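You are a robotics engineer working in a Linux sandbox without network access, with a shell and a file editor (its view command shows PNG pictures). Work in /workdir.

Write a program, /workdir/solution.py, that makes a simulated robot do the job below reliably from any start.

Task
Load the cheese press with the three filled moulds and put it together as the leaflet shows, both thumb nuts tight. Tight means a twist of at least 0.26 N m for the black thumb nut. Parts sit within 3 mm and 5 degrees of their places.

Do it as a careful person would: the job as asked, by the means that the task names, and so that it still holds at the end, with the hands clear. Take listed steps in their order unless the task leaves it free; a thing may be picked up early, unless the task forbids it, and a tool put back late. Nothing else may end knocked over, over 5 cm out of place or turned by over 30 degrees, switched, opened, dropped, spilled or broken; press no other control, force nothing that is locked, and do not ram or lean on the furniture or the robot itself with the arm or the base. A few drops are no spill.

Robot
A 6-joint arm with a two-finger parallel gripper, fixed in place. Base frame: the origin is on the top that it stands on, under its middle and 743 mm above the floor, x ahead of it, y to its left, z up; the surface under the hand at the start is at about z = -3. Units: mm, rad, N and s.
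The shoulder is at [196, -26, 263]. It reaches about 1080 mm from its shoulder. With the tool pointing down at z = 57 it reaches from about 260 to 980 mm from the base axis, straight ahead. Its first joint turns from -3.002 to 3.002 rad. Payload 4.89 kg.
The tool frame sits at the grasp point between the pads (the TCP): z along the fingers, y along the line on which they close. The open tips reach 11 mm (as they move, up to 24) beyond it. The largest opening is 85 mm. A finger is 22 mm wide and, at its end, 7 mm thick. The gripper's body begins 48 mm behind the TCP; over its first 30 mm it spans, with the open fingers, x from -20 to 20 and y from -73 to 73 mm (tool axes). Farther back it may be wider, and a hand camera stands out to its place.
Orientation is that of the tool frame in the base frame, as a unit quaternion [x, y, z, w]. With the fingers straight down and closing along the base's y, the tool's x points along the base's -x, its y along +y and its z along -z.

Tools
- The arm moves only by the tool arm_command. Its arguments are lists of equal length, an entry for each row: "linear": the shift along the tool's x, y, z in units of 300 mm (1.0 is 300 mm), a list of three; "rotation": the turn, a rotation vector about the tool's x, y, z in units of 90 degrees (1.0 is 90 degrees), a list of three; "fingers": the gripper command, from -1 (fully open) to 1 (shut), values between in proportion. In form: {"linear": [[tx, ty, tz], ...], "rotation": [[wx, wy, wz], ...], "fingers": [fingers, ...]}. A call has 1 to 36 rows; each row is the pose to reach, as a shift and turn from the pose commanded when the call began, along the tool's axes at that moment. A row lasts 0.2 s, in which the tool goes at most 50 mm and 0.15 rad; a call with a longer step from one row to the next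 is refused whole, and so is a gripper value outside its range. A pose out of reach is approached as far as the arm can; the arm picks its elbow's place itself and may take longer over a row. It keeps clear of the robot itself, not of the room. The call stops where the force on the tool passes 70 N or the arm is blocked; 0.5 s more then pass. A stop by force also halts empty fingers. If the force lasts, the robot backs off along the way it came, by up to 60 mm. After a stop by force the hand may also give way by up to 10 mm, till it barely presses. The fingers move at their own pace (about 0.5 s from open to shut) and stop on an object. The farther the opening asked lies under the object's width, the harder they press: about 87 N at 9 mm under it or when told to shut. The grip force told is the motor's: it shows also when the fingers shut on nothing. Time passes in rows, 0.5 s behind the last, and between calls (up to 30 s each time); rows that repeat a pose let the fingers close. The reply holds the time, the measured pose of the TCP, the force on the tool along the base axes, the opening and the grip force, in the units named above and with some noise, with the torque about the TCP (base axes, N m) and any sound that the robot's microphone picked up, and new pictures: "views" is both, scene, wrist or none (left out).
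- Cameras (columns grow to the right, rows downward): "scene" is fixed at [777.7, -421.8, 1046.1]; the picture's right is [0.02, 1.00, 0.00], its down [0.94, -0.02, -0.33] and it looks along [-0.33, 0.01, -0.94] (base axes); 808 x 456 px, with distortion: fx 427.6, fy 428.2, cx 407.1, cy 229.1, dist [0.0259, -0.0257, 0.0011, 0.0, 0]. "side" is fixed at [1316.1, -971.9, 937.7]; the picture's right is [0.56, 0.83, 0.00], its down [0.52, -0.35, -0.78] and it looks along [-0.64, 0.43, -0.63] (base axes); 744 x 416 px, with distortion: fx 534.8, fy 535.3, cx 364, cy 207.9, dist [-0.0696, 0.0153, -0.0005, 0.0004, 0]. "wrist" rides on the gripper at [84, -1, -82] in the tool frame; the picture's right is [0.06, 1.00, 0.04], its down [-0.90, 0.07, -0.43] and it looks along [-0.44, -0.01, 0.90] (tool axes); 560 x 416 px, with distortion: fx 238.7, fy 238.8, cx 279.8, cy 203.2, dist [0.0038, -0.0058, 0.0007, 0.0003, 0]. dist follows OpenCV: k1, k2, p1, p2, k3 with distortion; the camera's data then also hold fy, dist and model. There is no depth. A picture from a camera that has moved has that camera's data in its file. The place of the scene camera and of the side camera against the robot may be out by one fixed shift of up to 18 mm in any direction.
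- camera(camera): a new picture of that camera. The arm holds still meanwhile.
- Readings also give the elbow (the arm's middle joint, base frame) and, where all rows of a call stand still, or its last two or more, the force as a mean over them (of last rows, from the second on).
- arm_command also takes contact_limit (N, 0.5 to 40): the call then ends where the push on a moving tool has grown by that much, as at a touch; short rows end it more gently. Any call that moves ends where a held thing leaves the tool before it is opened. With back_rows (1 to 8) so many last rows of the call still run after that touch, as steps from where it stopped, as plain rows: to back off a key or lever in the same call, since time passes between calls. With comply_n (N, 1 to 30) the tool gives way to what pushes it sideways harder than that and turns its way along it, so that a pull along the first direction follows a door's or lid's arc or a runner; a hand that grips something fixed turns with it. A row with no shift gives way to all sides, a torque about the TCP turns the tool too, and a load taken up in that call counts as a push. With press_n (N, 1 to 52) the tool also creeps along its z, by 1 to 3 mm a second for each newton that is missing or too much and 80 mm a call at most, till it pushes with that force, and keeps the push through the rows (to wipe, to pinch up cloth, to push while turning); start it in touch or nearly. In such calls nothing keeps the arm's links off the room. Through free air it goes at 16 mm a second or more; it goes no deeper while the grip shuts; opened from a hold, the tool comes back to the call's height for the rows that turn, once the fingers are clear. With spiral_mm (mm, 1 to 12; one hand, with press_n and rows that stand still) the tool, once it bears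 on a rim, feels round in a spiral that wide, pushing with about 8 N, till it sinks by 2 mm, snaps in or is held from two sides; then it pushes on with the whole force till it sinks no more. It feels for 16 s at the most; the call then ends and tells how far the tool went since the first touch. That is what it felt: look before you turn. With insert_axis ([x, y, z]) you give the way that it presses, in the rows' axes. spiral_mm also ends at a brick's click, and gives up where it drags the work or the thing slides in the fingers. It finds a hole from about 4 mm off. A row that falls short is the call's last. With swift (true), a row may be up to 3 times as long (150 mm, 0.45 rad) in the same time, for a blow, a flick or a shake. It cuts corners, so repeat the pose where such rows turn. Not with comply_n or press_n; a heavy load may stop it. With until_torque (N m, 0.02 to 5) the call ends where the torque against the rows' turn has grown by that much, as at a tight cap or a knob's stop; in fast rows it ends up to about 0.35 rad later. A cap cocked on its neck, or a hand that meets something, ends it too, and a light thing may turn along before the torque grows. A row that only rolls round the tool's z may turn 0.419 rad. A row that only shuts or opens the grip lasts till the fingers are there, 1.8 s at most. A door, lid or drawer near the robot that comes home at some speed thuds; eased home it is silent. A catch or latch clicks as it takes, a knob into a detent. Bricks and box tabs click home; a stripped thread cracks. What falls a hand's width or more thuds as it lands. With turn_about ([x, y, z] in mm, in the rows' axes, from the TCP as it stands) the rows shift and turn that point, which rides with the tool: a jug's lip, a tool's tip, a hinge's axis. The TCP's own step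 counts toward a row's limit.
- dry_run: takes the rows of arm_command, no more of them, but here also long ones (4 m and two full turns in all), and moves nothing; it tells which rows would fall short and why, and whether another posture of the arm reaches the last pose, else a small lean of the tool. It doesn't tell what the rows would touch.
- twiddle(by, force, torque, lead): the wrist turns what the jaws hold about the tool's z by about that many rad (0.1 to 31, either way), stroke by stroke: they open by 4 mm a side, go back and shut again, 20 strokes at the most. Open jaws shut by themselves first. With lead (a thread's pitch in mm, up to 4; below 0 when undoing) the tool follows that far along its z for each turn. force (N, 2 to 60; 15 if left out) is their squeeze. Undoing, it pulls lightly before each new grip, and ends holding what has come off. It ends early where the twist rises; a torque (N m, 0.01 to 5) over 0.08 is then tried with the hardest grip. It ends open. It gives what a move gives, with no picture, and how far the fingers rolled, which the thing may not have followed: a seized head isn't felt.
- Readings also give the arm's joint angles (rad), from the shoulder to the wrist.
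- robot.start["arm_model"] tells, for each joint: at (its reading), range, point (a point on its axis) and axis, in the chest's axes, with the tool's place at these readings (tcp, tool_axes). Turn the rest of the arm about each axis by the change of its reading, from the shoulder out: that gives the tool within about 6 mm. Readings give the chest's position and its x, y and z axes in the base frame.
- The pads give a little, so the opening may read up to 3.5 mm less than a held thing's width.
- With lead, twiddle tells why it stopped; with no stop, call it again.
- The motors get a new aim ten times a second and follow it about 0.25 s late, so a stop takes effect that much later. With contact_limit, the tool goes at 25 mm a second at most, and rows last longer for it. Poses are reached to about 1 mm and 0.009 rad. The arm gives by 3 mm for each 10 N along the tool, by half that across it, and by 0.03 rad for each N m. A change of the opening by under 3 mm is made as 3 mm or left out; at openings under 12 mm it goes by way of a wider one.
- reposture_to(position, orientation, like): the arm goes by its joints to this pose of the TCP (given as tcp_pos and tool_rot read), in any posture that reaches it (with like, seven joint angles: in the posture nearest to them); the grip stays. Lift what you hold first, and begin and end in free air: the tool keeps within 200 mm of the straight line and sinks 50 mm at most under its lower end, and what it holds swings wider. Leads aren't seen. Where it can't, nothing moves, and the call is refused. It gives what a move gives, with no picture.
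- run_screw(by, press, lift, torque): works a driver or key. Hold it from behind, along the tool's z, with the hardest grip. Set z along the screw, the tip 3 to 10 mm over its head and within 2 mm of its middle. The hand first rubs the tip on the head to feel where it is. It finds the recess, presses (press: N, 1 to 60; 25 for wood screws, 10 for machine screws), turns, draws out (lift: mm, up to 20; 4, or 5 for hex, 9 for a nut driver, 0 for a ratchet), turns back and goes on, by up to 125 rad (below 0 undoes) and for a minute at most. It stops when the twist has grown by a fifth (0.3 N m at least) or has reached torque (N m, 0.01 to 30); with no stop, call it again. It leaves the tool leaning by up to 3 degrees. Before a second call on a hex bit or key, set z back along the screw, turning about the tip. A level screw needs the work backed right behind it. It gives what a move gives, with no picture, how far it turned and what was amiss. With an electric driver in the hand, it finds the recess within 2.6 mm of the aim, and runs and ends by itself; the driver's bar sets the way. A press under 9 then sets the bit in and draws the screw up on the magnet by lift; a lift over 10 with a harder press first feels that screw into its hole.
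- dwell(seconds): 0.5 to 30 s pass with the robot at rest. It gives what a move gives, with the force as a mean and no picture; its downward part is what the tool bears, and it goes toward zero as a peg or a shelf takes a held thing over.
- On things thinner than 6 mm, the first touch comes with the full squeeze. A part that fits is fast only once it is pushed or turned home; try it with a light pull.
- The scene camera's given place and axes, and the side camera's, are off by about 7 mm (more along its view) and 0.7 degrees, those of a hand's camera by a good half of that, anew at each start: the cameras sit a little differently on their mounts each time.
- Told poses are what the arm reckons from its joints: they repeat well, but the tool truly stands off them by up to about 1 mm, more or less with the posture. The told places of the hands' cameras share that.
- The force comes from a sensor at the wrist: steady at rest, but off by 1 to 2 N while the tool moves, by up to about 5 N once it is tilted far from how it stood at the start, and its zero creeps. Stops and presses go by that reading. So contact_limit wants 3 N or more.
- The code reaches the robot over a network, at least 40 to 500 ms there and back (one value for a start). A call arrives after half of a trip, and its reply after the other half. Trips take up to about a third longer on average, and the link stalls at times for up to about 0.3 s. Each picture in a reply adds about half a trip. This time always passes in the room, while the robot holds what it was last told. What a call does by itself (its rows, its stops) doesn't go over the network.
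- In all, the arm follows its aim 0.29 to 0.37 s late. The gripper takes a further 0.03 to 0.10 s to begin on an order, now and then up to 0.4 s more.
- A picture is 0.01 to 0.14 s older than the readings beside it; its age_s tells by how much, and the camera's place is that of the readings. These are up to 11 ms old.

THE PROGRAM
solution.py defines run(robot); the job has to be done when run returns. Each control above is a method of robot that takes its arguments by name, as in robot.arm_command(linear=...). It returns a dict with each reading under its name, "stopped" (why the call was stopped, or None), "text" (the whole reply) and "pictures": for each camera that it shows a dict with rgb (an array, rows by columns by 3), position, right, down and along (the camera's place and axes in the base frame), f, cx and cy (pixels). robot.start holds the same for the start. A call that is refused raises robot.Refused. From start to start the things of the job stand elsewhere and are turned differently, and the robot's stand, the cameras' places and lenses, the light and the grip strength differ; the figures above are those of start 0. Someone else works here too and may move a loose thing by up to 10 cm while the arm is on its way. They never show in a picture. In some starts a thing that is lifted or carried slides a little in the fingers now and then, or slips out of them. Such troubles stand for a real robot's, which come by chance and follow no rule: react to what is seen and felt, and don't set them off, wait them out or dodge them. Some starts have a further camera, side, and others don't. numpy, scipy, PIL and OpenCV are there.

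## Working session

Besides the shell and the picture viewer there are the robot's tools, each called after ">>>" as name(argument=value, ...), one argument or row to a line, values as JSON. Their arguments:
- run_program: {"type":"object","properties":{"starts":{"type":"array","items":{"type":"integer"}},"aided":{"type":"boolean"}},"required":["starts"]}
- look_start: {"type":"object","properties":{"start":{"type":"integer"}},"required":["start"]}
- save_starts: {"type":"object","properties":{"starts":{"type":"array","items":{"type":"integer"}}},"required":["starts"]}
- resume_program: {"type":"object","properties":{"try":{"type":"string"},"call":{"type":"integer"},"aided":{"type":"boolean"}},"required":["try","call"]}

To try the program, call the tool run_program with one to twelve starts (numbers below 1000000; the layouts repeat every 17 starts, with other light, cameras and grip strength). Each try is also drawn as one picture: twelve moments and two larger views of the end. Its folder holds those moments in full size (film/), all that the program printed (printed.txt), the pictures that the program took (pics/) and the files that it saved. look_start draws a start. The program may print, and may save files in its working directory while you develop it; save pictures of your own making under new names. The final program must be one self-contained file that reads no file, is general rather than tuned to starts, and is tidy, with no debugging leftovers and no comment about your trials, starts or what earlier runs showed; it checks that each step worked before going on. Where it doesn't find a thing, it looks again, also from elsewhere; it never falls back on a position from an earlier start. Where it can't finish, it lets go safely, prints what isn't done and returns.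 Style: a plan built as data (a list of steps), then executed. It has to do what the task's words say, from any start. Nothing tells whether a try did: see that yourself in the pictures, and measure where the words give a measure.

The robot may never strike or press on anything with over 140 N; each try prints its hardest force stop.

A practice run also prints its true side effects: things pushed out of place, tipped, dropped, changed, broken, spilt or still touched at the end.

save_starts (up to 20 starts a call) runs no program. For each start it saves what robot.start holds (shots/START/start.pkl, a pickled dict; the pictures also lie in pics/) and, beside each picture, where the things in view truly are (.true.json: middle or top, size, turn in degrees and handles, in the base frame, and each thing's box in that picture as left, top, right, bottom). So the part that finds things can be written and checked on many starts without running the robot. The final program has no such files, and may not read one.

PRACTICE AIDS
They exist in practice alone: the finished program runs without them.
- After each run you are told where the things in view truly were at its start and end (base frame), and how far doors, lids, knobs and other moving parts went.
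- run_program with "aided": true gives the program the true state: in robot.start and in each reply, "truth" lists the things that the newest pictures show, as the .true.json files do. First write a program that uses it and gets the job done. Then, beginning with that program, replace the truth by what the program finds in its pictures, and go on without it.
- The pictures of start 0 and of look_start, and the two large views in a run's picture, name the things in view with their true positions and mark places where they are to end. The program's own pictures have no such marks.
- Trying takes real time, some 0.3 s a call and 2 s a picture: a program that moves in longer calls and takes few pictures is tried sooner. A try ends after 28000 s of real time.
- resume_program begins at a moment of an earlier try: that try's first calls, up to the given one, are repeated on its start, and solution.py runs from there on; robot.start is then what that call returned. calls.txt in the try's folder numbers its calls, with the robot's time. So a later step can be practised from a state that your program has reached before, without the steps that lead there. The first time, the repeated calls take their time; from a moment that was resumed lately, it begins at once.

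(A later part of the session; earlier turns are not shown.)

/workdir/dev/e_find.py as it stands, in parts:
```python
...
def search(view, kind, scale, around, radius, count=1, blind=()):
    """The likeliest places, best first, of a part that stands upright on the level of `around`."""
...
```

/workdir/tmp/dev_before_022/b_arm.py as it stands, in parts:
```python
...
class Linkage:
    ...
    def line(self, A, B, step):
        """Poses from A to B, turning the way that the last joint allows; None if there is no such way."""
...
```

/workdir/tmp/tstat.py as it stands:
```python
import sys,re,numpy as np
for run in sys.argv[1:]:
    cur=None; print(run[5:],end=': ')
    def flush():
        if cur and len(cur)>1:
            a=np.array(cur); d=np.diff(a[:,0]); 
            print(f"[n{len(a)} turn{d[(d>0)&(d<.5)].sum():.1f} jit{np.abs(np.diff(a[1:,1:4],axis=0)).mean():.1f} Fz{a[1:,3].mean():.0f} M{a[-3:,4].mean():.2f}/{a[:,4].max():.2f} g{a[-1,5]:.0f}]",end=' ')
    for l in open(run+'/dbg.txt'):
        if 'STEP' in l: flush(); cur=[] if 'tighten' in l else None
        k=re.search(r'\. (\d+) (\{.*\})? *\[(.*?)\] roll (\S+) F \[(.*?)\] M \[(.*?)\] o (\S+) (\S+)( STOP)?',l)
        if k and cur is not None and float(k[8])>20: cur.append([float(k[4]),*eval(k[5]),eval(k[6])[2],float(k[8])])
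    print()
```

>>> run_program(
  starts=[31,33,34,42,47,37,36,39],
)

```text
start 31: the program ran to its end; ended at 1024 s after 618 calls; force stops 0; side effects: none; picture: runs/022_start31/film.png
truly, at the start (base frame, mm): cheese press base middle [534.0, -418.0, 72.0], turned 9.0 degrees; filled cheese mould middle [493.0, -829.0, 27.0], turned -102.0 degrees; blue follower middle [692.0, -812.0, 13.0], turned 6.0 degrees; filled cheese mould middle [486.0, -759.0, 27.0], turned -65.0 degrees; blue follower middle [577.0, -777.0, 17.0], turned -90.0 degrees; filled cheese mould middle [452.0, -687.0, 27.0], turned -4.0 degrees; blue follower middle [536.0, -656.0, 17.0], turned 5.0 degrees; wooden press bar middle [522.0, -145.0, 19.0], turned -170.0 degrees; steel top bar middle [502.0, -93.0, 15.0], turned -175.0 degrees; white drip block middle [530.0, -207.0, 11.0], turned -173.0 degrees; red spring middle [377.0, 9.0, 10.0], turned -19.0 degrees; red spring middle [462.0, -51.0, 17.0], turned 91.0 degrees; black thumb nut middle [547.0, -4.0, 15.0], turned 46.0 degrees; black thumb nut middle [638.0, 33.0, 7.0], turned -98.0 degrees; press parts board middle [505.0, -128.0, 5.0], turned 99.0 degrees
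truly, at the end (base frame, mm): cheese press base middle [534.0, -418.0, 72.0], turned 9.0 degrees; filled cheese mould middle [595.0, -408.0, 40.0], turned 7.0 degrees; blue follower middle [596.0, -408.0, 70.0], turned 35.0 degrees; filled cheese mould middle [471.0, -428.0, 40.0], turned -56.0 degrees; blue follower middle [471.0, -428.0, 70.0], turned 89.0 degrees; filled cheese mould middle [534.0, -418.0, 40.0], turned -5.0 degrees; blue follower middle [534.0, -418.0, 70.0], turned 15.0 degrees; wooden press bar middle [533.0, -418.0, 95.0], turned -171.0 degrees; steel top bar middle [534.0, -417.0, 135.0], turned -171.0 degrees; white drip block middle [534.0, -418.0, 13.0], turned -171.0 degrees; red spring middle [421.0, -436.0, 118.0], turned 21.0 degrees; red spring middle [644.0, -400.0, 117.0], turned 69.0 degrees; black thumb nut middle [422.0, -436.0, 150.0], turned 122.0 degrees; black thumb nut middle [645.0, -400.0, 150.0], turned 50.0 degrees; cheese press leaflet middle [217.0, -467.0, 123.0], turned 85.0 degrees
The press is loaded and put together, and both thumb nuts are tight.

start 33: the program ran to its end; ended at 1408 s after 878 calls; force stops 0; side effects: none; picture: runs/022_start33/film.png
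truly, at the start (base frame, mm): cheese press base middle [534.0, -373.0, 82.0], turned -93.0 degrees; filled cheese mould middle [531.0, -755.0, 32.0], turned 32.0 degrees; blue follower middle [687.0, -749.0, 16.0], turned -80.0 degrees; filled cheese mould middle [693.0, -616.0, 28.0], turned 165.0 degrees; blue follower middle [609.0, -669.0, 20.0], turned 142.0 degrees; filled cheese mould middle [511.0, -623.0, 32.0], turned -5.0 degrees; blue follower middle [585.0, -587.0, 20.0], turned 9.0 degrees; wooden press bar middle [602.0, -70.0, 23.0], turned -1.0 degrees; steel top bar middle [589.0, 3.0, 18.0], turned -179.0 degrees; white drip block middle [583.0, -145.0, 14.0], turned -2.0 degrees; red spring middle [412.0, -141.0, 13.0], turned -60.0 degrees; red spring middle [553.0, 79.0, 21.0], turned -12.0 degrees; black thumb nut middle [606.0, 65.0, 18.0], turned -11.0 degrees; black thumb nut middle [706.0, 78.0, 18.0], turned -82.0 degrees; cheese press leaflet middle [278.0, -435.0, 119.0], turned 86.0 degrees
truly, at the end (base frame, mm): cheese press base middle [535.0, -373.0, 82.0], turned -93.0 degrees; filled cheese mould middle [539.0, -304.0, 46.0], turned -137.0 degrees; blue follower middle [539.0, -305.0, 80.0], turned -4.0 degrees; filled cheese mould middle [531.0, -444.0, 46.0], turned -48.0 degrees; blue follower middle [531.0, -443.0, 81.0], turned 139.0 degrees; filled cheese mould middle [535.0, -373.0, 46.0], turned 12.0 degrees; blue follower middle [535.0, -374.0, 80.0], turned 15.0 degrees; wooden press bar middle [534.0, -373.0, 109.0], turned 87.0 degrees; steel top bar middle [534.0, -373.0, 153.0], turned -93.0 degrees; white drip block middle [535.0, -374.0, 16.0], turned -94.0 degrees; red spring middle [526.0, -500.0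, 134.0], turned -76.0 degrees; red spring middle [542.0, -248.0, 133.0], turned -65.0 degrees; black thumb nut middle [542.0, -246.0, 169.0], turned -13.0 degrees; black thumb nut middle [527.0, -500.0, 170.0], turned 94.0 degrees; cheese press leaflet middle [278.0, -435.0, 119.0], turned 86.0 degrees
The press is loaded and put together, and both thumb nuts are tight.

start 34: the program ran to its end; ended at 938 s after 625 calls; force stops 0; side effects: none; picture: runs/022_start34/film.png
truly, at the start (base frame, mm): cheese press base middle [534.0, -468.0, 74.0], turned -167.0 degrees; filled cheese mould middle [458.0, -822.0, 29.0], turned -68.0 degrees; blue follower middle [531.0, -853.0, 19.0], turned 170.0 degrees; filled cheese mould middle [484.0, -746.0, 29.0], turned 70.0 degrees; blue follower middle [551.0, -782.0, 19.0], turned -124.0 degrees; filled cheese mould middle [488.0, -662.0, 29.0], turned 152.0 degrees; blue follower middle [561.0, -666.0, 19.0], turned 115.0 degrees; wooden press bar middle [585.0, -199.0, 21.0], turned 0.0 degrees; steel top bar middle [594.0, -133.0, 16.0], turned -179.0 degrees; white drip block middle [595.0, -262.0, 13.0], turned -4.0 degrees; red spring middle [443.0, 48.0, 12.0], turned 72.0 degrees; red spring middle [523.0, -62.0, 19.0], turned 76.0 degrees; black thumb nut middle [612.0, -6.0, 9.0], turned 19.0 degrees; black thumb nut middle [676.0, -89.0, 16.0], turned 25.0 degrees; press parts board middle [589.0, -166.0, 7.0], turned 86.0 degrees
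truly, at the end (base frame, mm): cheese press base middle [534.0, -467.0, 74.0], turned -167.0 degrees; filled cheese mould middle [595.0, -453.0, 41.0], turned 135.0 degrees; blue follower middle [595.0, -454.0, 72.0], turned -177.0 degrees; filled cheese mould middle [472.0, -481.0, 42.0], turned 63.0 degrees; blue follower middle [472.0, -482.0, 72.0], turned 28.0 degrees; filled cheese mould middle [534.0, -468.0, 42.0], turned 145.0 degrees; blue follower middle [534.0, -468.0, 72.0], turned 118.0 degrees; wooden press bar middle [534.0, -467.0, 97.0], turned 13.0 degrees; steel top bar middle [533.0, -467.0, 137.0], turned -167.0 degrees; white drip block middle [534.0, -467.0, 15.0], turned 13.0 degrees; red spring middle [644.0, -441.0, 119.0], turned 4.0 degrees; red spring middle [423.0, -492.0, 121.0], turned 143.0 degrees; black thumb nut middle [423.0, -492.0, 153.0], turned -28.0 degrees; black thumb nut middle [645.0, -442.0, 152.0], turned -127.0 degrees; cheese press leaflet middle [221.0, -453.0, 124.0], turned 100.0 degrees
The press is loaded and put together, and both thumb nuts are tight.

start 42: the program ran to its end; ended at 1228 s after 941 calls; force stops 0; side effects: none; picture: runs/022_start42/film.png
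truly, at the start (base frame, mm): cheese press base middle [565.0, -439.0, 73.0], turned -175.0 degrees; filled cheese mould middle [537.0, -755.0, 28.0], turned -123.0 degrees; blue follower middle [611.0, -755.0, 18.0], turned 33.0 degrees; filled cheese mould middle [733.0, -744.0, 24.0], turned -130.0 degrees; blue follower middle [712.0, -546.0, 14.0], turned -107.0 degrees; filled cheese mould middle [529.0, -593.0, 28.0], turned 55.0 degrees; blue follower middle [602.0, -586.0, 18.0], turned -80.0 degrees; wooden press bar middle [526.0, -114.0, 20.0], turned -9.0 degrees; steel top bar middle [541.0, -49.0, 16.0], turned 171.0 degrees; white drip block middle [583.0, -202.0, 12.0], turned -179.0 degrees; red spring middle [427.0, 84.0, 11.0], turned 12.0 degrees; red spring middle [488.0, 10.0, 19.0], turned -60.0 degrees; black thumb nut middle [571.0, -2.0, 16.0], turned 122.0 degrees; black thumb nut middle [622.0, 19.0, 16.0], turned -75.0 degrees; cheese press leaflet middle [288.0, -509.0, 122.0], turned 91.0 degrees; press parts board middle [538.0, -88.0, 6.0], turned 89.0 degrees
truly, at the end (base frame, mm): cheese press base middle [565.0, -438.0, 73.0], turned -176.0 degrees; filled cheese mould middle [565.0, -438.0, 41.0], turned -128.0 degrees; blue follower middle [627.0, -433.0, 71.0], turned 159.0 degrees; filled cheese mould middle [628.0, -433.0, 41.0], turned -93.0 degrees; blue follower middle [503.0, -443.0, 72.0], turned 28.0 degrees; filled cheese mould middle [503.0, -443.0, 41.0], turned 57.0 degrees; blue follower middle [564.0, -439.0, 72.0], turned -74.0 degrees; wooden press bar middle [565.0, -438.0, 97.0], turned 4.0 degrees; steel top bar middle [565.0, -437.0, 137.0], turned -176.0 degrees; white drip block middle [566.0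, -438.0, 14.0], turned -176.0 degrees; red spring middle [679.0, -428.0, 118.0], turned -43.0 degrees; red spring middle [451.0, -446.0, 120.0], turned -6.0 degrees; black thumb nut middle [451.0, -447.0, 153.0], turned -16.0 degrees; black thumb nut middle [679.0, -429.0, 151.0], turned 149.0 degrees; steel curd tray middle [580.0, -682.0, 2.0], turned 100.0 degrees; cheese press leaflet middle [288.0, -509.0, 122.0], turned 91.0 degrees
Stopped: a thumb nut does not get tight. Not done: tighten thumb nut, tighten thumb nut, tighten thumb nut, stand back.

start 47: the program ran to its end; ended at 1188 s after 836 calls; force stops 0; side effects: none; picture: runs/022_start47/film.png
truly, at the start (base frame, mm): cheese press base middle [605.0, -356.0, 81.0], turned -32.0 degrees; filled cheese mould middle [611.0, -721.0, 28.0], turned -116.0 degrees; blue follower middle [682.0, -679.0, 16.0], turned 149.0 degrees; filled cheese mould middle [642.0, -617.0, 28.0], turned -47.0 degrees; blue follower middle [735.0, -547.0, 12.0], turned -63.0 degrees; filled cheese mould middle [556.0, -574.0, 28.0], turned -26.0 degrees; blue follower middle [617.0, -549.0, 16.0], turned -96.0 degrees; wooden press bar middle [584.0, -73.0, 20.0], turned -8.0 degrees; steel top bar middle [590.0, -21.0, 14.0], turned 176.0 degrees; white drip block middle [589.0, -169.0, 10.0], turned 0.0 degrees; red spring middle [483.0, 62.0, 18.0], turned 27.0 degrees; red spring middle [528.0, 37.0, 18.0], turned -163.0 degrees; black thumb nut middle [637.0, 49.0, 14.0], turned 38.0 degrees; black thumb nut middle [720.0, 35.0, 14.0], turned 122.0 degrees; cheese press leaflet middle [295.0, -435.0, 118.0], turned 105.0 degrees
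truly, at the end (base frame, mm): cheese press base middle [605.0, -356.0, 81.0], turned -33.0 degrees; filled cheese mould middle [668.0, -394.0, 43.0], turned 121.0 degrees; blue follower middle [668.0, -395.0, 79.0], turned 147.0 degrees; filled cheese mould middle [606.0, -355.0, 43.0], turned -39.0 degrees; blue follower middle [544.0, -317.0, 79.0], turned 24.0 degrees; filled cheese mould middle [544.0, -317.0, 43.0], turned 102.0 degrees; blue follower middle [606.0, -355.0, 79.0], turned -88.0 degrees; wooden press bar middle [605.0, -356.0, 108.0], turned -33.0 degrees; steel top bar middle [604.0, -356.0, 154.0], turned 147.0 degrees; white drip block middle [606.0, -356.0, 12.0], turned -32.0 degrees; red spring middle [495.0, -286.0, 134.0], turned -15.0 degrees; red spring middle [715.0, -427.0, 134.0], turned -108.0 degrees; black thumb nut middle [494.0, -285.0, 172.0], turned 38.0 degrees; black thumb nut middle [716.0, -427.0, 172.0], turned -106.0 degrees; cheese press leaflet middle [295.0, -435.0, 118.0], turned 105.0 degrees
The press is loaded and put together, and both thumb nuts are tight.

start 37: the program ran to its end; ended at 1179 s after 639 calls; force stops 0; side effects: none; picture: runs/022_start37/film.png
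truly, at the start (base frame, mm): cheese press base middle [524.0, -297.0, 87.0], turned -54.0 degrees; filled cheese mould middle [201.0, -513.0, 35.0], turned 161.0 degrees; blue follower middle [204.0, -577.0, 23.0], turned 73.0 degrees; filled cheese mould middle [275.0, -496.0, 35.0], turned 76.0 degrees; blue follower middle [295.0, -640.0, 19.0], turned -102.0 degrees; filled cheese mould middle [302.0, -392.0, 35.0], turned 28.0 degrees; blue follower middle [430.0, -517.0, 19.0], turned 59.0 degrees; wooden press bar middle [705.0, -123.0, 26.0], turned -50.0 degrees; steel top bar middle [756.0, -81.0, 21.0], turned -50.0 degrees; white drip block middle [643.0, -160.0, 17.0], turned -50.0 degrees; red spring middle [758.0, 175.0, 16.0], turned -145.0 degrees; red spring middle [856.0, -57.0, 24.0], turned 158.0 degrees; black thumb nut middle [718.0, 36.0, 21.0], turned -171.0 degrees; black thumb nut middle [862.0, -129.0, 21.0], turned -120.0 degrees; steel curd tray middle [267.0, -486.0, 4.0], turned 38.0 degrees
truly, at the end (base frame, mm): cheese press base middle [523.0, -296.0, 87.0], turned -53.0 degrees; filled cheese mould middle [566.0, -354.0, 50.0], turned 98.0 degrees; blue follower middle [523.0, -296.0, 85.0], turned 120.0 degrees; filled cheese mould middle [480.0, -238.0, 50.0], turned -147.0 degrees; blue follower middle [567.0, -354.0, 85.0], turned -175.0 degrees; filled cheese mould middle [523.0, -296.0, 50.0], turned 55.0 degrees; blue follower middle [480.0, -239.0, 85.0], turned 176.0 degrees; wooden press bar middle [523.0, -296.0, 114.0], turned -54.0 degrees; steel top bar middle [522.0, -296.0, 160.0], turned 127.0 degrees; white drip block middle [523.0, -296.0, 19.0], turned -53.0 degrees; red spring middle [600.0, -402.0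, 140.0], turned -110.0 degrees; red spring middle [445.0, -192.0, 139.0], turned 115.0 degrees; black thumb nut middle [445.0, -191.0, 177.0], turned 144.0 degrees; black thumb nut middle [601.0, -401.0, 178.0], turned -120.0 degrees; cheese press leaflet middle [395.0, -4.0, 122.0], turned 52.0 degrees
The press is loaded and put together, and both thumb nuts are tight.

start 36: the program ran to its end; ended at 1160 s after 619 calls; force stops 0; side effects: none; picture: runs/022_start36/film.png
truly, at the start (base frame, mm): cheese press base middle [567.0, -455.0, 82.0], turned 168.0 degrees; filled cheese mould middle [517.0, -805.0, 33.0], turned -145.0 degrees; blue follower middle [591.0, -786.0, 22.0], turned 71.0 degrees; filled cheese mould middle [532.0, -709.0, 33.0], turned -58.0 degrees; blue follower middle [534.0, -632.0, 22.0], turned 1.0 degrees; filled cheese mould middle [706.0, -738.0, 29.0], turned 55.0 degrees; blue follower middle [581.0, -667.0, 22.0], turned 100.0 degrees; wooden press bar middle [569.0, -119.0, 25.0], turned 10.0 degrees; steel top bar middle [549.0, -61.0, 20.0], turned 10.0 degrees; white drip block middle [578.0, -198.0, 16.0], turned 14.0 degrees; red spring middle [334.0, 83.0, 15.0], turned 134.0 degrees; red spring middle [420.0, -1.0, 23.0], turned 105.0 degrees; black thumb nut middle [546.0, 24.0, 20.0], turned -13.0 degrees; black thumb nut middle [608.0, 10.0, 20.0], turned -146.0 degrees; cheese press leaflet middle [241.0, -465.0, 125.0], turned 78.0 degrees
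truly, at the end (base frame, mm): cheese press base middle [567.0, -455.0, 82.0], turned 168.0 degrees; filled cheese mould middle [635.0, -469.0, 47.0], turned -16.0 degrees; blue follower middle [501.0, -441.0, 80.0], turned -141.0 degrees; filled cheese mould middle [568.0, -455.0, 47.0], turned -59.0 degrees; blue follower middle [635.0, -469.0, 81.0], turned -171.0 degrees; filled cheese mould middle [501.0, -441.0, 47.0], turned -87.0 degrees; blue follower middle [568.0, -456.0, 80.0], turned 108.0 degrees; wooden press bar middle [567.0, -455.0, 108.0], turned -12.0 degrees; steel top bar middle [568.0, -455.0, 151.0], turned -12.0 degrees; white drip block middle [567.0, -455.0, 18.0], turned -12.0 degrees; red spring middle [447.0, -431.0, 132.0], turned 83.0 degrees; red spring middle [688.0, -480.0, 132.0], turned 173.0 degrees; black thumb nut middle [446.0, -429.0, 167.0], turned -97.0 degrees; black thumb nut middle [688.0, -480.0, 167.0], turned -87.0 degrees; cheese press leaflet middle [241.0, -465.0, 125.0], turned 78.0 degrees
The press is loaded and put together, and both thumb nuts are tight.

start 39: the program ran to its end; ended at 1122 s after 742 calls; force stops 0; side effects: none; picture: runs/022_start39/film.png
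truly, at the start (base frame, mm): cheese press base middle [484.0, -494.0, 81.0], turned -101.0 degrees; filled cheese mould middle [400.0, -888.0, 30.0], turned 88.0 degrees; blue follower middle [589.0, -868.0, 14.0], turned -161.0 degrees; filled cheese mould middle [417.0, -817.0, 30.0], turned 136.0 degrees; blue follower middle [595.0, -745.0, 14.0], turned 168.0 degrees; filled cheese mould middle [400.0, -702.0, 30.0], turned -93.0 degrees; blue follower middle [490.0, -782.0, 18.0], turned -97.0 degrees; wooden press bar middle [553.0, -182.0, 21.0], turned -24.0 degrees; steel top bar middle [563.0, -128.0, 16.0], turned -25.0 degrees; white drip block middle [513.0, -266.0, 12.0], turned -16.0 degrees; red spring middle [397.0, 26.0, 11.0], turned -161.0 degrees; red spring middle [549.0, -72.0, 19.0], turned -106.0 degrees; black thumb nut middle [611.0, -48.0, 16.0], turned 32.0 degrees; black thumb nut middle [695.0, -126.0, 16.0], turned -150.0 degrees; cheese press leaflet middle [198.0, -491.0, 123.0], turned 99.0 degrees
truly, at the end (base frame, mm): cheese press base middle [484.0, -494.0, 81.0], turned -101.0 degrees; filled cheese mould middle [498.0, -424.0, 45.0], turned -143.0 degrees; blue follower middle [497.0, -424.0, 80.0], turned 38.0 degrees; filled cheese mould middle [485.0, -495.0, 45.0], turned 145.0 degrees; blue follower middle [471.0, -566.0, 80.0], turned 8.0 degrees; filled cheese mould middle [470.0, -565.0, 45.0], turned 56.0 degrees; blue follower middle [484.0, -495.0, 80.0], turned -88.0 degrees; wooden press bar middle [484.0, -495.0, 108.0], turned -101.0 degrees; steel top bar middle [484.0, -494.0, 154.0], turned -101.0 degrees; white drip block middle [484.0, -495.0, 14.0], turned -101.0 degrees; red spring middle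 [458.0, -622.0, 133.0], turned 69.0 degrees; red spring middle [508.0, -368.0, 134.0], turned -137.0 degrees; black thumb nut middle [459.0, -622.0, 171.0], turned -3.0 degrees; black thumb nut middle [509.0, -367.0, 171.0], turned -152.0 degrees; cheese press leaflet middle [198.0, -491.0, 123.0], turned 99.0 degrees
The press is loaded and put together, and both thumb nuts are tight.
```

```bash
cd /workdir; python3 tmp/story.py runs/022_* | cut -c1-200; python3 tmp/tstat.py runs/022_*; cat > tmp/twplot.py <<'E'
import sys,re,numpy as np,cv2
ims=[]
for run in sys.argv[1:]:
    im=np.full((200,760,3),255,np.uint8); X=0; on=False; last=None; c=-1
    for y in (0,.26,.55): cv2.line(im,(0,int(175-y*160)),(760,int(175-y*160)),(190,190,190),1)
    for x in range(0,760,45): cv2.line(im,(x,172),(x,180),(0,0,0),1)
    for l in open(run+'/dbg.txt'):
        if 'STEP' in l: on='tighten' in l; last=None; c+=on; X+=.3*on
        k=re.search(r'\. (\d+) (\{.*\})? *\[(.*?)\] roll (\S+) F \[(.*?)\] M \[(.*?)\] o (\S+) (\S+)( STOP)?',l)
        if k and on and float(k[8])>10:
            r=float(k[4])
            if last is not None and r>last-.1: X+=r-last
            elif last is not None: cv2.line(im,(int(X*45),0),(int(X*45),200),(200,200,0),1)
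            last=r; cv2.circle(im,(int(X*45),int(175-eval(k[6])[2]*160)),2,[(0,0,255),(255,0,0),(0,150,0),(0,0,0)][c],-1)
            cv2.circle(im,(int(X*45),int(175-eval(k[5])[2]*8)),1,(150,150,150),-1)
    cv2.putText(im,run[5:],(5,15),0,.5,(0,0,0),1); ims.append(im)
if len(ims)%2: ims.append(ims[0]*0)
cv2.imwrite('tmp/o.png',np.vstack([np.hstack(ims[i:i+2]) for i in range(0,len(ims),2)]))
E
python3 tmp/twplot.py runs/022_*
```

```text
== runs/022_start31
 [212] fit spring 122.0: <218 spring has moved> <220 spring has moved> 
 real 2006 cpu 76
== runs/022_start33
 [25] fit drip block 0.0: slide
 [88] fit mould 68.0: slide
 [193] fit spring -122.0: SLIP s ih(1,0.79) ih(0,0.80)
 [249] fit spring 122.0: SLIP <262 spring has left the fingers> s ih(0,0.79)
 [320] mount thumb nut -122.0: slide
 [388] mount thumb nut 122.0: SLIP s ih(178,0.68) ia(179,0.67) set88 ia(17,0.49) set0 s ih(89,0.54) ia(89,0.52) set0 low3.0
 [566] tighten thumb nut 122.0: refind= 
 real 2747 cpu 166
== runs/022_start34
 [66] fit mould -68.0: low7.5
 [193] fit spring -122.0: low-2.7
 [238] fit steel bar 0.0: low3.5
 [313] mount thumb nut 122.0: low3.0 
 real 1951 cpu 63
== runs/022_start36
 [46] fit mould 0.0: slide
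 [172] fit wooden bar 0.0: low4.2
 [263] mount thumb nut -122.0: ic- s ih(3,0.72) 
 real 2223 cpu 85
== runs/022_start37
 [65] fit mould -68.0: slide low3.3
 [324] mount thumb nut 122.0: refind! refind=
 [407] tighten thumb nut 122.0: refind=
 [616] tighten thumb nut 122.0: refind= 
 real 2082 cpu 76
== runs/022_start39
 [192] fit spring -122.0: low-3.1
 [458] tighten thumb nut -122.0: <710 umb nut does not get tight> 
 real 2314 cpu 65
== runs/022_start42
 [65] fit mould -68.0: low3.8
 [86] fit mould 68.0: low3.4
 [107] fit follower 0.0: slide
 [321] mount thumb nut 122.0: SLIP s ih(13,0.47) ia(89,0.55) set0
 [437] tighten thumb nut 122.0: <684 umb nut does not get tight> <939 umb nut does not get tight> 
 real 2943 cpu 100
== runs/022_start47
 [65] fit mould -68.0: slide low10.0 low2.9
 [130] fit follower -68.0: <136 follower has moved> <138 follower has moved>
 [202] fit spring -122.0: low-3.1
 [271] mount thumb nut -122.0: low2.6
 [343] mount thumb nut 122.0: SLIP <357 thumb nut has left the fingers> s ih(1,0.76) 
 real 2654 cpu 77
022_start31: [n88 turn5.7 jit0.8 Fz7 M0.56/0.60 g35] [n94 turn3.4 jit1.1 Fz9 M0.59/0.70 g41] [n4 turn0.0 jit1.5 Fz8 M0.49/0.91 g37] 
022_start33: [n160 turn9.9 jit0.7 Fz9 M0.57/0.58 g35] [n74 turn1.4 jit0.8 Fz7 M0.58/0.61 g36] [n5 turn0.0 jit1.4 Fz10 M0.68/0.79 g47] 
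022_start34: [n134 turn7.4 jit1.1 Fz8 M0.57/0.59 g38] [n54 turn1.0 jit1.0 Fz9 M0.58/0.60 g38] [n5 turn0.0 jit1.8 Fz8 M0.60/0.72 g38] 
022_start36: [n63 turn4.0 jit0.9 Fz7 M0.56/0.57 g37] [n87 turn3.2 jit1.7 Fz8 M0.38/0.99 g34] [n5 turn0.0 jit1.0 Fz10 M0.65/0.84 g33] 
022_start37: [n120 turn7.1 jit0.5 Fz9 M0.57/0.62 g35] [n39 turn0.7 jit0.8 Fz8 M0.56/0.60 g36] [n7 turn0.1 jit2.7 Fz13 M0.56/0.59 g36] 
022_start39: [n61 turn3.9 jit0.7 Fz9 M0.55/0.59 g43] [n212 turn4.8 jit0.9 Fz4 M0.57/0.60 g44] [n6 turn0.1 jit0.6 Fz10 M0.67/0.70 g37] 
022_start42: 
022_start47: [n98 turn5.3 jit0.4 Fz8 M0.56/0.58 g30] [n191 turn4.8 jit0.7 Fz4 M0.57/0.60 g29] [n23 turn0.4 jit0.5 Fz8 M0.56/0.61 g30] 
```

View /workdir/tmp/o.png

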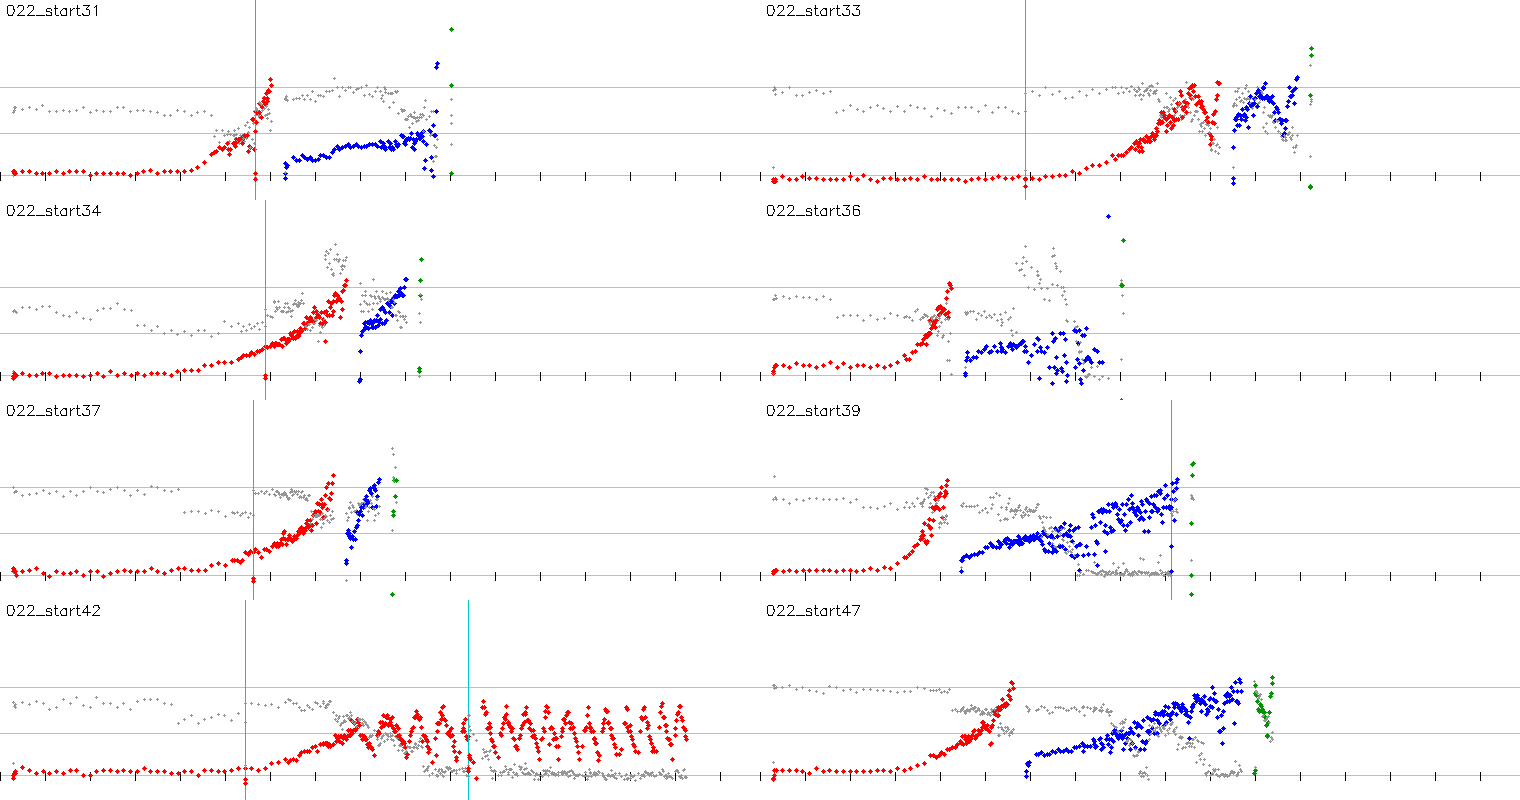

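```bash
cd /workdir && wc -l dev/*.py && grep -n "The thumb nuts" dev/g_job.py && sed -n "$(grep -n 'The thumb nuts' dev/g_job.py | head -1 | cut -d: -f1),\$p" dev/g_job.py
```

```text
    92 dev/a_head.py
   163 dev/b_arm.py
   268 dev/c_shapes.py
   167 dev/d_see.py
    86 dev/debug.py
    28 dev/e1.py
    39 dev/e2.py
   269 dev/e_find.py
    16 dev/exp1.py
    26 dev/exp2.py
    10 dev/exp3.py
    18 dev/exp_head.py
   382 dev/f_cell.py
   627 dev/g_job.py
    33 dev/load.py
    33 dev/mini.py
  2257 total
470:    # The thumb nuts
    # The thumb nuts

    def feel_stack(self):
        """Touches the steel bar, which the nuts have to come down to."""
        top = self.fitted[STEEL, 0].point(STEEL.height * UP)
        self.stack_top = self.feel_top(top)
        if abs(self.stack_top - top[2]) > 6:
            raise Trouble("the parts do not stack up to their height", 0.5)

    def start_thread(self):
        """Turns the nut onto its post. True if it then withstands a light pull."""
        arm = self.arm
        axis = (arm.T @ self.held.T)[:3, 3]
        turns = np.linspace(0, min(self.linkage.roll_limit - 0.3 - arm.roll, 5.0), 37)[1:]
        arm.follow([upright(axis - (0.8 + LEAD * turn) * UP, -turn) @ pose(-axis) @ arm.aim for turn in turns], until_torque=0.3)
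        height = arm.T[2, 3]
        for _ in range(12):
            arm.follow([shifted(arm.aim, 1.5 * UP)] * 3)
            if arm.T[2, 3] > height + 2.5:
                break
            if arm.force[2] < -3.2:
                return arm.shift(-2 * UP)
        return False

    def follow_nut(self, step, turn=0.0):
        """The closed fingers tell how a nut is turned, and where it is along the line on which they close."""
        nut, T = self.fitted[NUT, step.x], self.arm.T
        across = T[:3, 1] * (1, 1, 0)
        at = nut.at + across * (across @ (T[:3, 3] - nut.at)) - LEAD * nut.scale * turn * UP
        self.fitted[NUT, step.x] = nut.moved(upright(at, yaw_of(T)))

    def wound_back(self, nut):
        """The tool pose on a nut's flats that leaves the wrist the longest stroke."""
        T = hand(nut.point((NUT.tips - 2) * UP) + finger_reach(NUT.grip * nut.scale) * UP, yaw_of(nut.T))
        back = self.linkage.solve(T, 0)[0] + self.linkage.roll_limit - 0.05
        return T @ upright((0, 0, 0), -(back // NUT.period) * NUT.period)

    def grip_nut(self, step):
        """Takes a nut on its post anew, with a moderate grip."""
        arm, width = self.arm, NUT.grip * self.base.scale
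        T = self.wound_back(self.fitted[NUT, step.x])
        if norm((T - arm.T)[:3, 3]) > 20:
            for _ in range(3):
                self.travel(shifted(T, 45 * UP), width + 12)
                if self.check_base(self.look(), [(step.x, 0, 0)]):
                    break
                T = self.wound_back(self.fitted[NUT, step.x])
            else:
                raise Trouble("the press does not keep still")
            if not arm.move(T, step=5.0, contact_limit=8):
                self.let_go()
                self.refind_base()
                raise Trouble("the fingers do not get around a thumb nut")
        else:
            arm.rest(1, opening=width + 12)
            back = self.linkage.solve(T, 0)[0] - arm.roll
            arm.move(T @ upright((0, 0, 0), -back))
            arm.twist(back)
        arm.rest(1, opening=width - self.nut_squeeze)
        if not arm.grips(width):
            raise Trouble("the fingers did not close on a thumb nut")
        self.nut_squeeze = np.clip(self.nut_squeeze * NUT_GRIP_FORCE / arm.reply["gripper_force"], 2, 10)
        self.follow_nut(step)

    def screw(self, step, length):
        """Runs a nut down by the length, in strokes. False if it came to bear before."""
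        arm, angle = self.arm, length / LEAD / self.base.scale
        while angle > 0.3:
            self.grip_nut(step)
            before = arm.roll
            stroke = min(angle, self.linkage.roll_limit - 0.05 - before)
            free = arm.twist(stroke, advance=LEAD * stroke, until_torque=SNUG)
            self.follow_nut(step, arm.roll - before)
            if not free:
                return False
            angle -= stroke
        return True

    def run_down(self, step):
        """Runs a nut down to just over the steel bar: one nut alone would tip the bars."""
        for spare in (3.0, 0.6, 0.6, 0.6):
            free = self.screw(step, self.fitted[NUT, step.x].at[2] - self.stack_top - spare)
            self.let_go()
            nut = self.fitted[NUT, step.x]
            cap = nut.point(NUT_CAP * UP)
            nut = self.fitted[NUT, step.x] = nut.moved(shifted(nut.T, (self.feel_top(cap) - cap[2]) * UP))
            if nut.at[2] - self.stack_top < (1.1 if free else 4):
                return
        raise Trouble("a thumb nut does not run down its post", 0.5)

    def mount(self, step):
        """Starts a nut on its post and runs it down."""
        nut = self.bring(step)
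        height = min(nut.at[2], self.in_place(step).at[2])
        self.fitted[NUT, step.x] = nut.moved(upright(np.r_[nut.at[:2], height], yaw_of(self.arm.T)))
        try:
            self.run_down(step)
        except Trouble:
            self.stray = self.fitted.pop((NUT, step.x)).at
            raise

    def press_yaw(self):
        """How far the press is turned from where it was; half a turn back if it does not show there."""
        seen = self.see_base([self.look()], self.base, (6, 4, 3, 2, 2))
        return wrap(yaw_of(seen.T) - yaw_of(self.base.T)) if seen.score > 0.25 else -np.pi

    def tighten(self, step):
        """Turns a nut on in small steps until it resists with the full twist, pressing down to keep the press still."""
        arm = self.arm
        twists, yaws, push, stroke_end = [0.0], [], 4.0, -np.inf
        for count in range(200):
            angle = 0.02 if max(twists[-3:]) > 1.3 * SNUG or count < 3 else 0.06 if max(twists[-2:]) > 0.08 else 0.15
            if arm.roll + angle > stroke_end:
                self.grip_nut(step)
                arm.shift(-push * UP)
                stroke_end, yaws = self.linkage.roll_limit, []
            arm.twist(angle, advance=LEAD * angle)
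            if not arm.grips(NUT.grip * self.base.scale):
                raise Trouble("the fingers came off a thumb nut")
            self.follow_nut(step, angle)
            twists.append(arm.moment[2])
            if count % 4 == 0 and max(twists[-4:]) > SNUG:
                yaws.append(self.press_yaw())
            slips = len(yaws) > 1 and max(yaws) - yaws[-1] > 0.03
            if np.mean(twists[-3:]) > (FIRM if slips else TIGHT) or twists[-1] > 1.5 * TIGHT:
                return self.let_go()
            if slips and push > 10:
                raise Trouble("the press turns along with a thumb nut", 0.5)
            if slips:
                arm.shift(-4 * UP)
                push, yaws = push + 4, []
        raise Trouble("a thumb nut does not get tight", 0.5)

    def execute(self, step):
        action, used = getattr(self, step.action), 0.0
        while True:
            try:
                return action(step) if step.kind else action()
            except Trouble as trouble:
                self.clear()
                used += trouble.weight
                if used >= 1:
                    raise


def describe(step):
    return step.action.replace("_", " ") + (f" {step.kind.name}" if step.kind else "")


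def run(robot):
    job = Job(robot)
    for number, step in enumerate(PLAN):
        try:
            job.execute(step)
        except (Trouble, robot.Refused) as trouble:
            print(f"Stopped: {trouble}. Not done: {', '.join(map(describe, PLAN[number:]))}.")
            return
    print("The press is loaded and put together, and both thumb nuts are tight.")
```

```bash
cd /workdir && cat dev/a_head.py && cat dev/b_arm.py
```

```text
"""Loads the cheese press and puts it together in the order of its leaflet.

Lengths are in mm. A pose is a 4 x 4 matrix. A part's own frame has its origin in the middle of its
underside and x along its length. All parts share one scale, which is measured on the press base.
"""
import contextlib
import itertools
from collections import namedtuple

import cv2
import numpy as np
from scipy import ndimage
from scipy.spatial import ConvexHull
from scipy.spatial.transform import Rotation

UP = np.array([0.0, 0.0, 1.0])


class Trouble(Exception):
    """A step did not work out. The weight is the share of the step's tries that this uses up."""

    def __init__(self, message, weight=0.125):
        super().__init__(message)
        self.weight = weight


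class OutOfReach(Trouble):
    """The arm cannot get to a pose."""


# ---------------------------------------------------------------------------------------- poses

def pose(at=(0, 0, 0), turn=(0, 0, 0)):
    T = np.eye(4)
    T[:3, :3] = cv2.Rodrigues(np.array(turn, float))[0]
    T[:3, 3] = at
    return T


def upright(at, yaw=0.0):
    return pose(at, (0, 0, yaw))


def hand(at, yaw, lean=0.0):
    """A tool pose with the fingers down and the camera toward yaw; a lean below 0 raises the camera."""
    return upright(at, yaw) @ pose(turn=(0, lean, 0)) @ np.diag([1.0, -1.0, -1.0, 1.0])


def inverse(T):
    out = np.eye(4)
    out[:3, :3] = T[:3, :3].T
    out[:3, 3] = -T[:3, 3] @ T[:3, :3]
    return out


def apply(T, points):
    return np.asarray(points, float) @ T[:3, :3].T + T[:3, 3]


def shifted(T, by):
    out = T.copy()
    out[:3, 3] += by
    return out


def turn_of(T):
    return Rotation.from_matrix(T[:3, :3]).as_rotvec()


def yaw_of(T):
    return np.arctan2(T[1, 0], T[0, 0])


def tilt_of(T):
    return np.arccos(np.clip(T[2, 2], -1, 1))


def wrap(angle, period=2 * np.pi):
    return (angle + period / 2) % period - period / 2


def norm(v):
    return np.linalg.norm(v, axis=-1)


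def unit(v):
    return v / np.maximum(norm(v), 1e-9)[..., None]


def heading(angle):
    return np.stack([np.cos(angle), np.sin(angle), np.zeros_like(angle)], -1)


# ------------------------------------------------------------------------------------------ arm

class Linkage:
    """The arm's links and limits in its elbow-up posture, taken from the robot's own model."""

    def __init__(self, start):
        model = start["arm_model"]
        chest = np.array(start["chest position"], float)
        point, axis = np.array(model["point"]) + chest, np.array(model["axis"])
        side = unit(axis[1])
        self.origin = point[0]
        self.upper = norm(np.cross(point[3] - point[1], side))
        self.fore = norm(np.cross(point[4] - point[3], side))
        self.upper_side, self.fore_side, self.wrist_side = (point[[1, 3, 6]] - point[0]) @ side
        self.wrist = norm(np.cross(point[6] - point[5], axis[6]))
        self.tool = (np.array(model["tcp"]) + chest - point[5]) @ axis[6]
        self.roll_limit = model["range"][6][1] - 0.08

    def solve(self, T, spare=8.0):
        """The last joint's angle and the links as (end, end, radius), or None out of reach."""
        z = T[:3, 2]
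        head = T[:3, 3] - self.tool * z
        out = head - self.origin
        if norm(out[:2]) < self.wrist_side + 100:
            return None
        pan = np.arctan2(out[1], out[0]) - np.arcsin(self.wrist_side / norm(out[:2]))
        ahead, side = heading(pan), heading(pan + np.pi / 2)
        if abs(side @ z) > 0.85:
            return None
        back = unit(np.cross(side, z))
        neck = head + self.wrist * back
        x, y = (neck - self.origin) @ ahead, neck[2] - self.origin[2]
        span = np.hypot(x, y)
        if not 150 < span < self.upper + self.fore - spare:
            return None
        lift = np.arctan2(y, x) + np.arccos((self.upper ** 2 + span ** 2 - self.fore ** 2) / (2 * self.upper * span))
        elbow = self.origin + self.upper * (np.cos(lift) * ahead + np.sin(lift) * UP)
        wrist = neck - (self.wrist_side - self.fore_side) * side
        links = [(self.origin + self.upper_side * side, elbow + self.upper_side * side, 62),
                 (elbow + self.upper_side * side, elbow + self.fore_side * side, 66),
                 (elbow + self.fore_side * side, wrist, 48), (wrist - 20 * side, neck, 50),
                 (neck + 20 * back, head, 50), (head - 20 * z, T[:3, 3] - 135 * z, 42)]
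        return np.arctan2(np.cross(back, T[:3, 0]) @ z, back @ T[:3, 0]), links

    def reaches(self, T, spare=8.0):
        state = self.solve(T, spare)
        return state is not None and abs(state[0]) < self.roll_limit

    def line(self, A, B, step):
        """Poses from A to B, turning the way that the last joint allows; None if there is no such way."""
        swing = np.cross(A[:3, 2], B[:3, 2])
        swing = unit(swing) * np.arctan2(norm(swing), A[:3, 2] @ B[:3, 2])
        roll = turn_of(inverse(pose(turn=swing) @ A) @ B)[2]
        first, last = self.solve(A, 0), self.solve(B, 2)
        if last is None or abs(last[0]) > self.roll_limit + 0.05:
            return None
        if first is not None:
            roll += 2 * np.pi * np.round((last[0] - first[0] - roll) / (2 * np.pi))
        way = B[:3, 3] - A[:3, 3]
        count = int(np.ceil(max(norm(way) / step, (norm(swing) + abs(roll)) / 0.14, 1)))
        poses = []
        for share in np.arange(1, count + 1) / count:
            T = pose(turn=share * swing) @ A @ pose(turn=(0, 0, share * roll))
            T[:3, 3] = A[:3, 3] + share * way
            poses.append(T)
        return poses


def line_distance(points, a, b):
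    share = np.clip((points - a) @ (b - a) / ((b - a) @ (b - a)), 0, 1)
    return norm(points - a - share[:, None] * (b - a))


class Arm:
    """Moves the tool and keeps the latest readings.

    T is the measured pose. Rows count from the commanded pose, which no reading tells: aim is its estimate.
    """

    def __init__(self, robot):
        self.robot = robot
        self.linkage = Linkage(robot.start)
        self.fingers = -1.0
        self.note(robot.start)

    def note(self, reply, aim=None):
        self.reply = reply
        self.T = pose(reply["tcp_pos"], Rotation.from_quat(reply["tool_rot"]).as_rotvec())
        self.force = np.array(reply.get("mean force", reply["wrist_force"]), float)
        self.moment = np.array(reply["moment"], float)
        self.opening, self.roll = reply["opening"], reply["joint angles"][6]
        noise = np.repeat([0.35 + 0.15 * norm(self.force), 0.003 + 0.02 * norm(self.moment)], 3)
        slopes = np.eye(6)
        slopes[:3, 3:] = np.cross(np.eye(3), self.T[:3, 3]).T
        slopes /= noise[:, None]
        if aim is None or norm((self.T - aim)[:3, 3]) > 4 + 0.4 * norm(self.force):
            self.aim, self.certainty = self.T, slopes.T @ slopes
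        elif norm((aim - self.aim)[:3, 3]) > 10:
            self.certainty = 0.85 * self.certainty + slopes.T @ slopes
            miss = np.r_[(self.T - aim)[:3, 3], turn_of(self.T @ inverse(aim))] / noise
            self.aim = pose(*np.linalg.solve(self.certainty, slopes.T @ miss).reshape(2, 3)) @ aim
        else:
            self.aim = aim

    def follow(self, poses, opening=None, **options):
        """Runs through the poses, a row each. False if it was stopped or fell short."""
        if opening is not None:
            self.fingers = float(np.clip(1 - opening / 42.5, -1, 1))
        for first in range(0, len(poses), 36):
            rows = [inverse(poses[first - 1] if first else self.aim) @ T for T in poses[first:first + 36]]
            turns = []
            for row in rows:
                turn = turn_of(row)
                other = turn - 2 * np.pi * unit(turn)
                turns.append(other if turns and norm(other - turns[-1]) < norm(turn - turns[-1]) else turn)
            reply = self.robot.arm_command(linear=[(row[:3, 3] / 300).tolist() for row in rows],
                                           rotation=[(turn / (np.pi / 2)).tolist() for turn in turns],
                                           fingers=[self.fingers] * len(rows), **options)
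            goal = self.aim @ pose(rows[-1][:3, 3], turns[-1])
            pressed = "press_n" in options
            self.note(reply, None if reply["stopped"] or pressed else goal)
            if reply["stopped"] or (norm((goal - self.T)[:3, 3]) > 15 and not pressed):
                return False
        return True

    def move(self, *goals, step=40.0, **options):
        poses = [self.aim]
        for goal in goals:
            leg = self.linkage.line(poses[-1], goal, step)
            if leg is None:
                raise OutOfReach("a pose is out of reach")
            poses += leg
        return self.follow(poses[1:] + poses[-1:], **options)

    def shift(self, by, step=40.0, **options):
        count = int(np.ceil(max(norm(np.asarray(by, float)) / step, 1)))
        return self.follow([shifted(self.aim, np.multiply(by, k / count)) for k in range(1, count + 1)], **options)

    def twist(self, angle, step=0.4, advance=0.0, **options):
        shares = np.linspace(0, 1, 2 + int(abs(angle) / step))[1:]
        return self.follow([self.aim @ upright((0, 0, share * advance), share * angle) for share in shares], **options)

    def rest(self, rows=2, **options):
        return self.follow([self.aim] * rows, **options)

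    def grips(self, width):
        """Whether the fingers press on something of that width."""
        return -4.5 < self.opening - width < 3.5 and self.reply["gripper_force"] > 5

    def hides(self, eye, points, T=None):
        """Which points the arm covers, seen from the eye."""
        T = self.T if T is None else T
        state = self.linkage.solve(T, -5)
        links = (state[1] if state else []) + [(T[:3, 3], apply(T, (0, 0, -130)), 65),
                                               (self.linkage.origin * (1, 1, 0), self.linkage.origin, 130)]
        rays = unit(points - eye)
        hidden = np.zeros(len(points), bool)
        for a, b, radius in links:
            for ball in np.linspace(a, b, 2 + int(norm(b - a) / 40)) - eye:
                hidden |= rays @ ball > np.sqrt(max(ball @ ball - (radius + 12) ** 2, 0))
        return hidden
```

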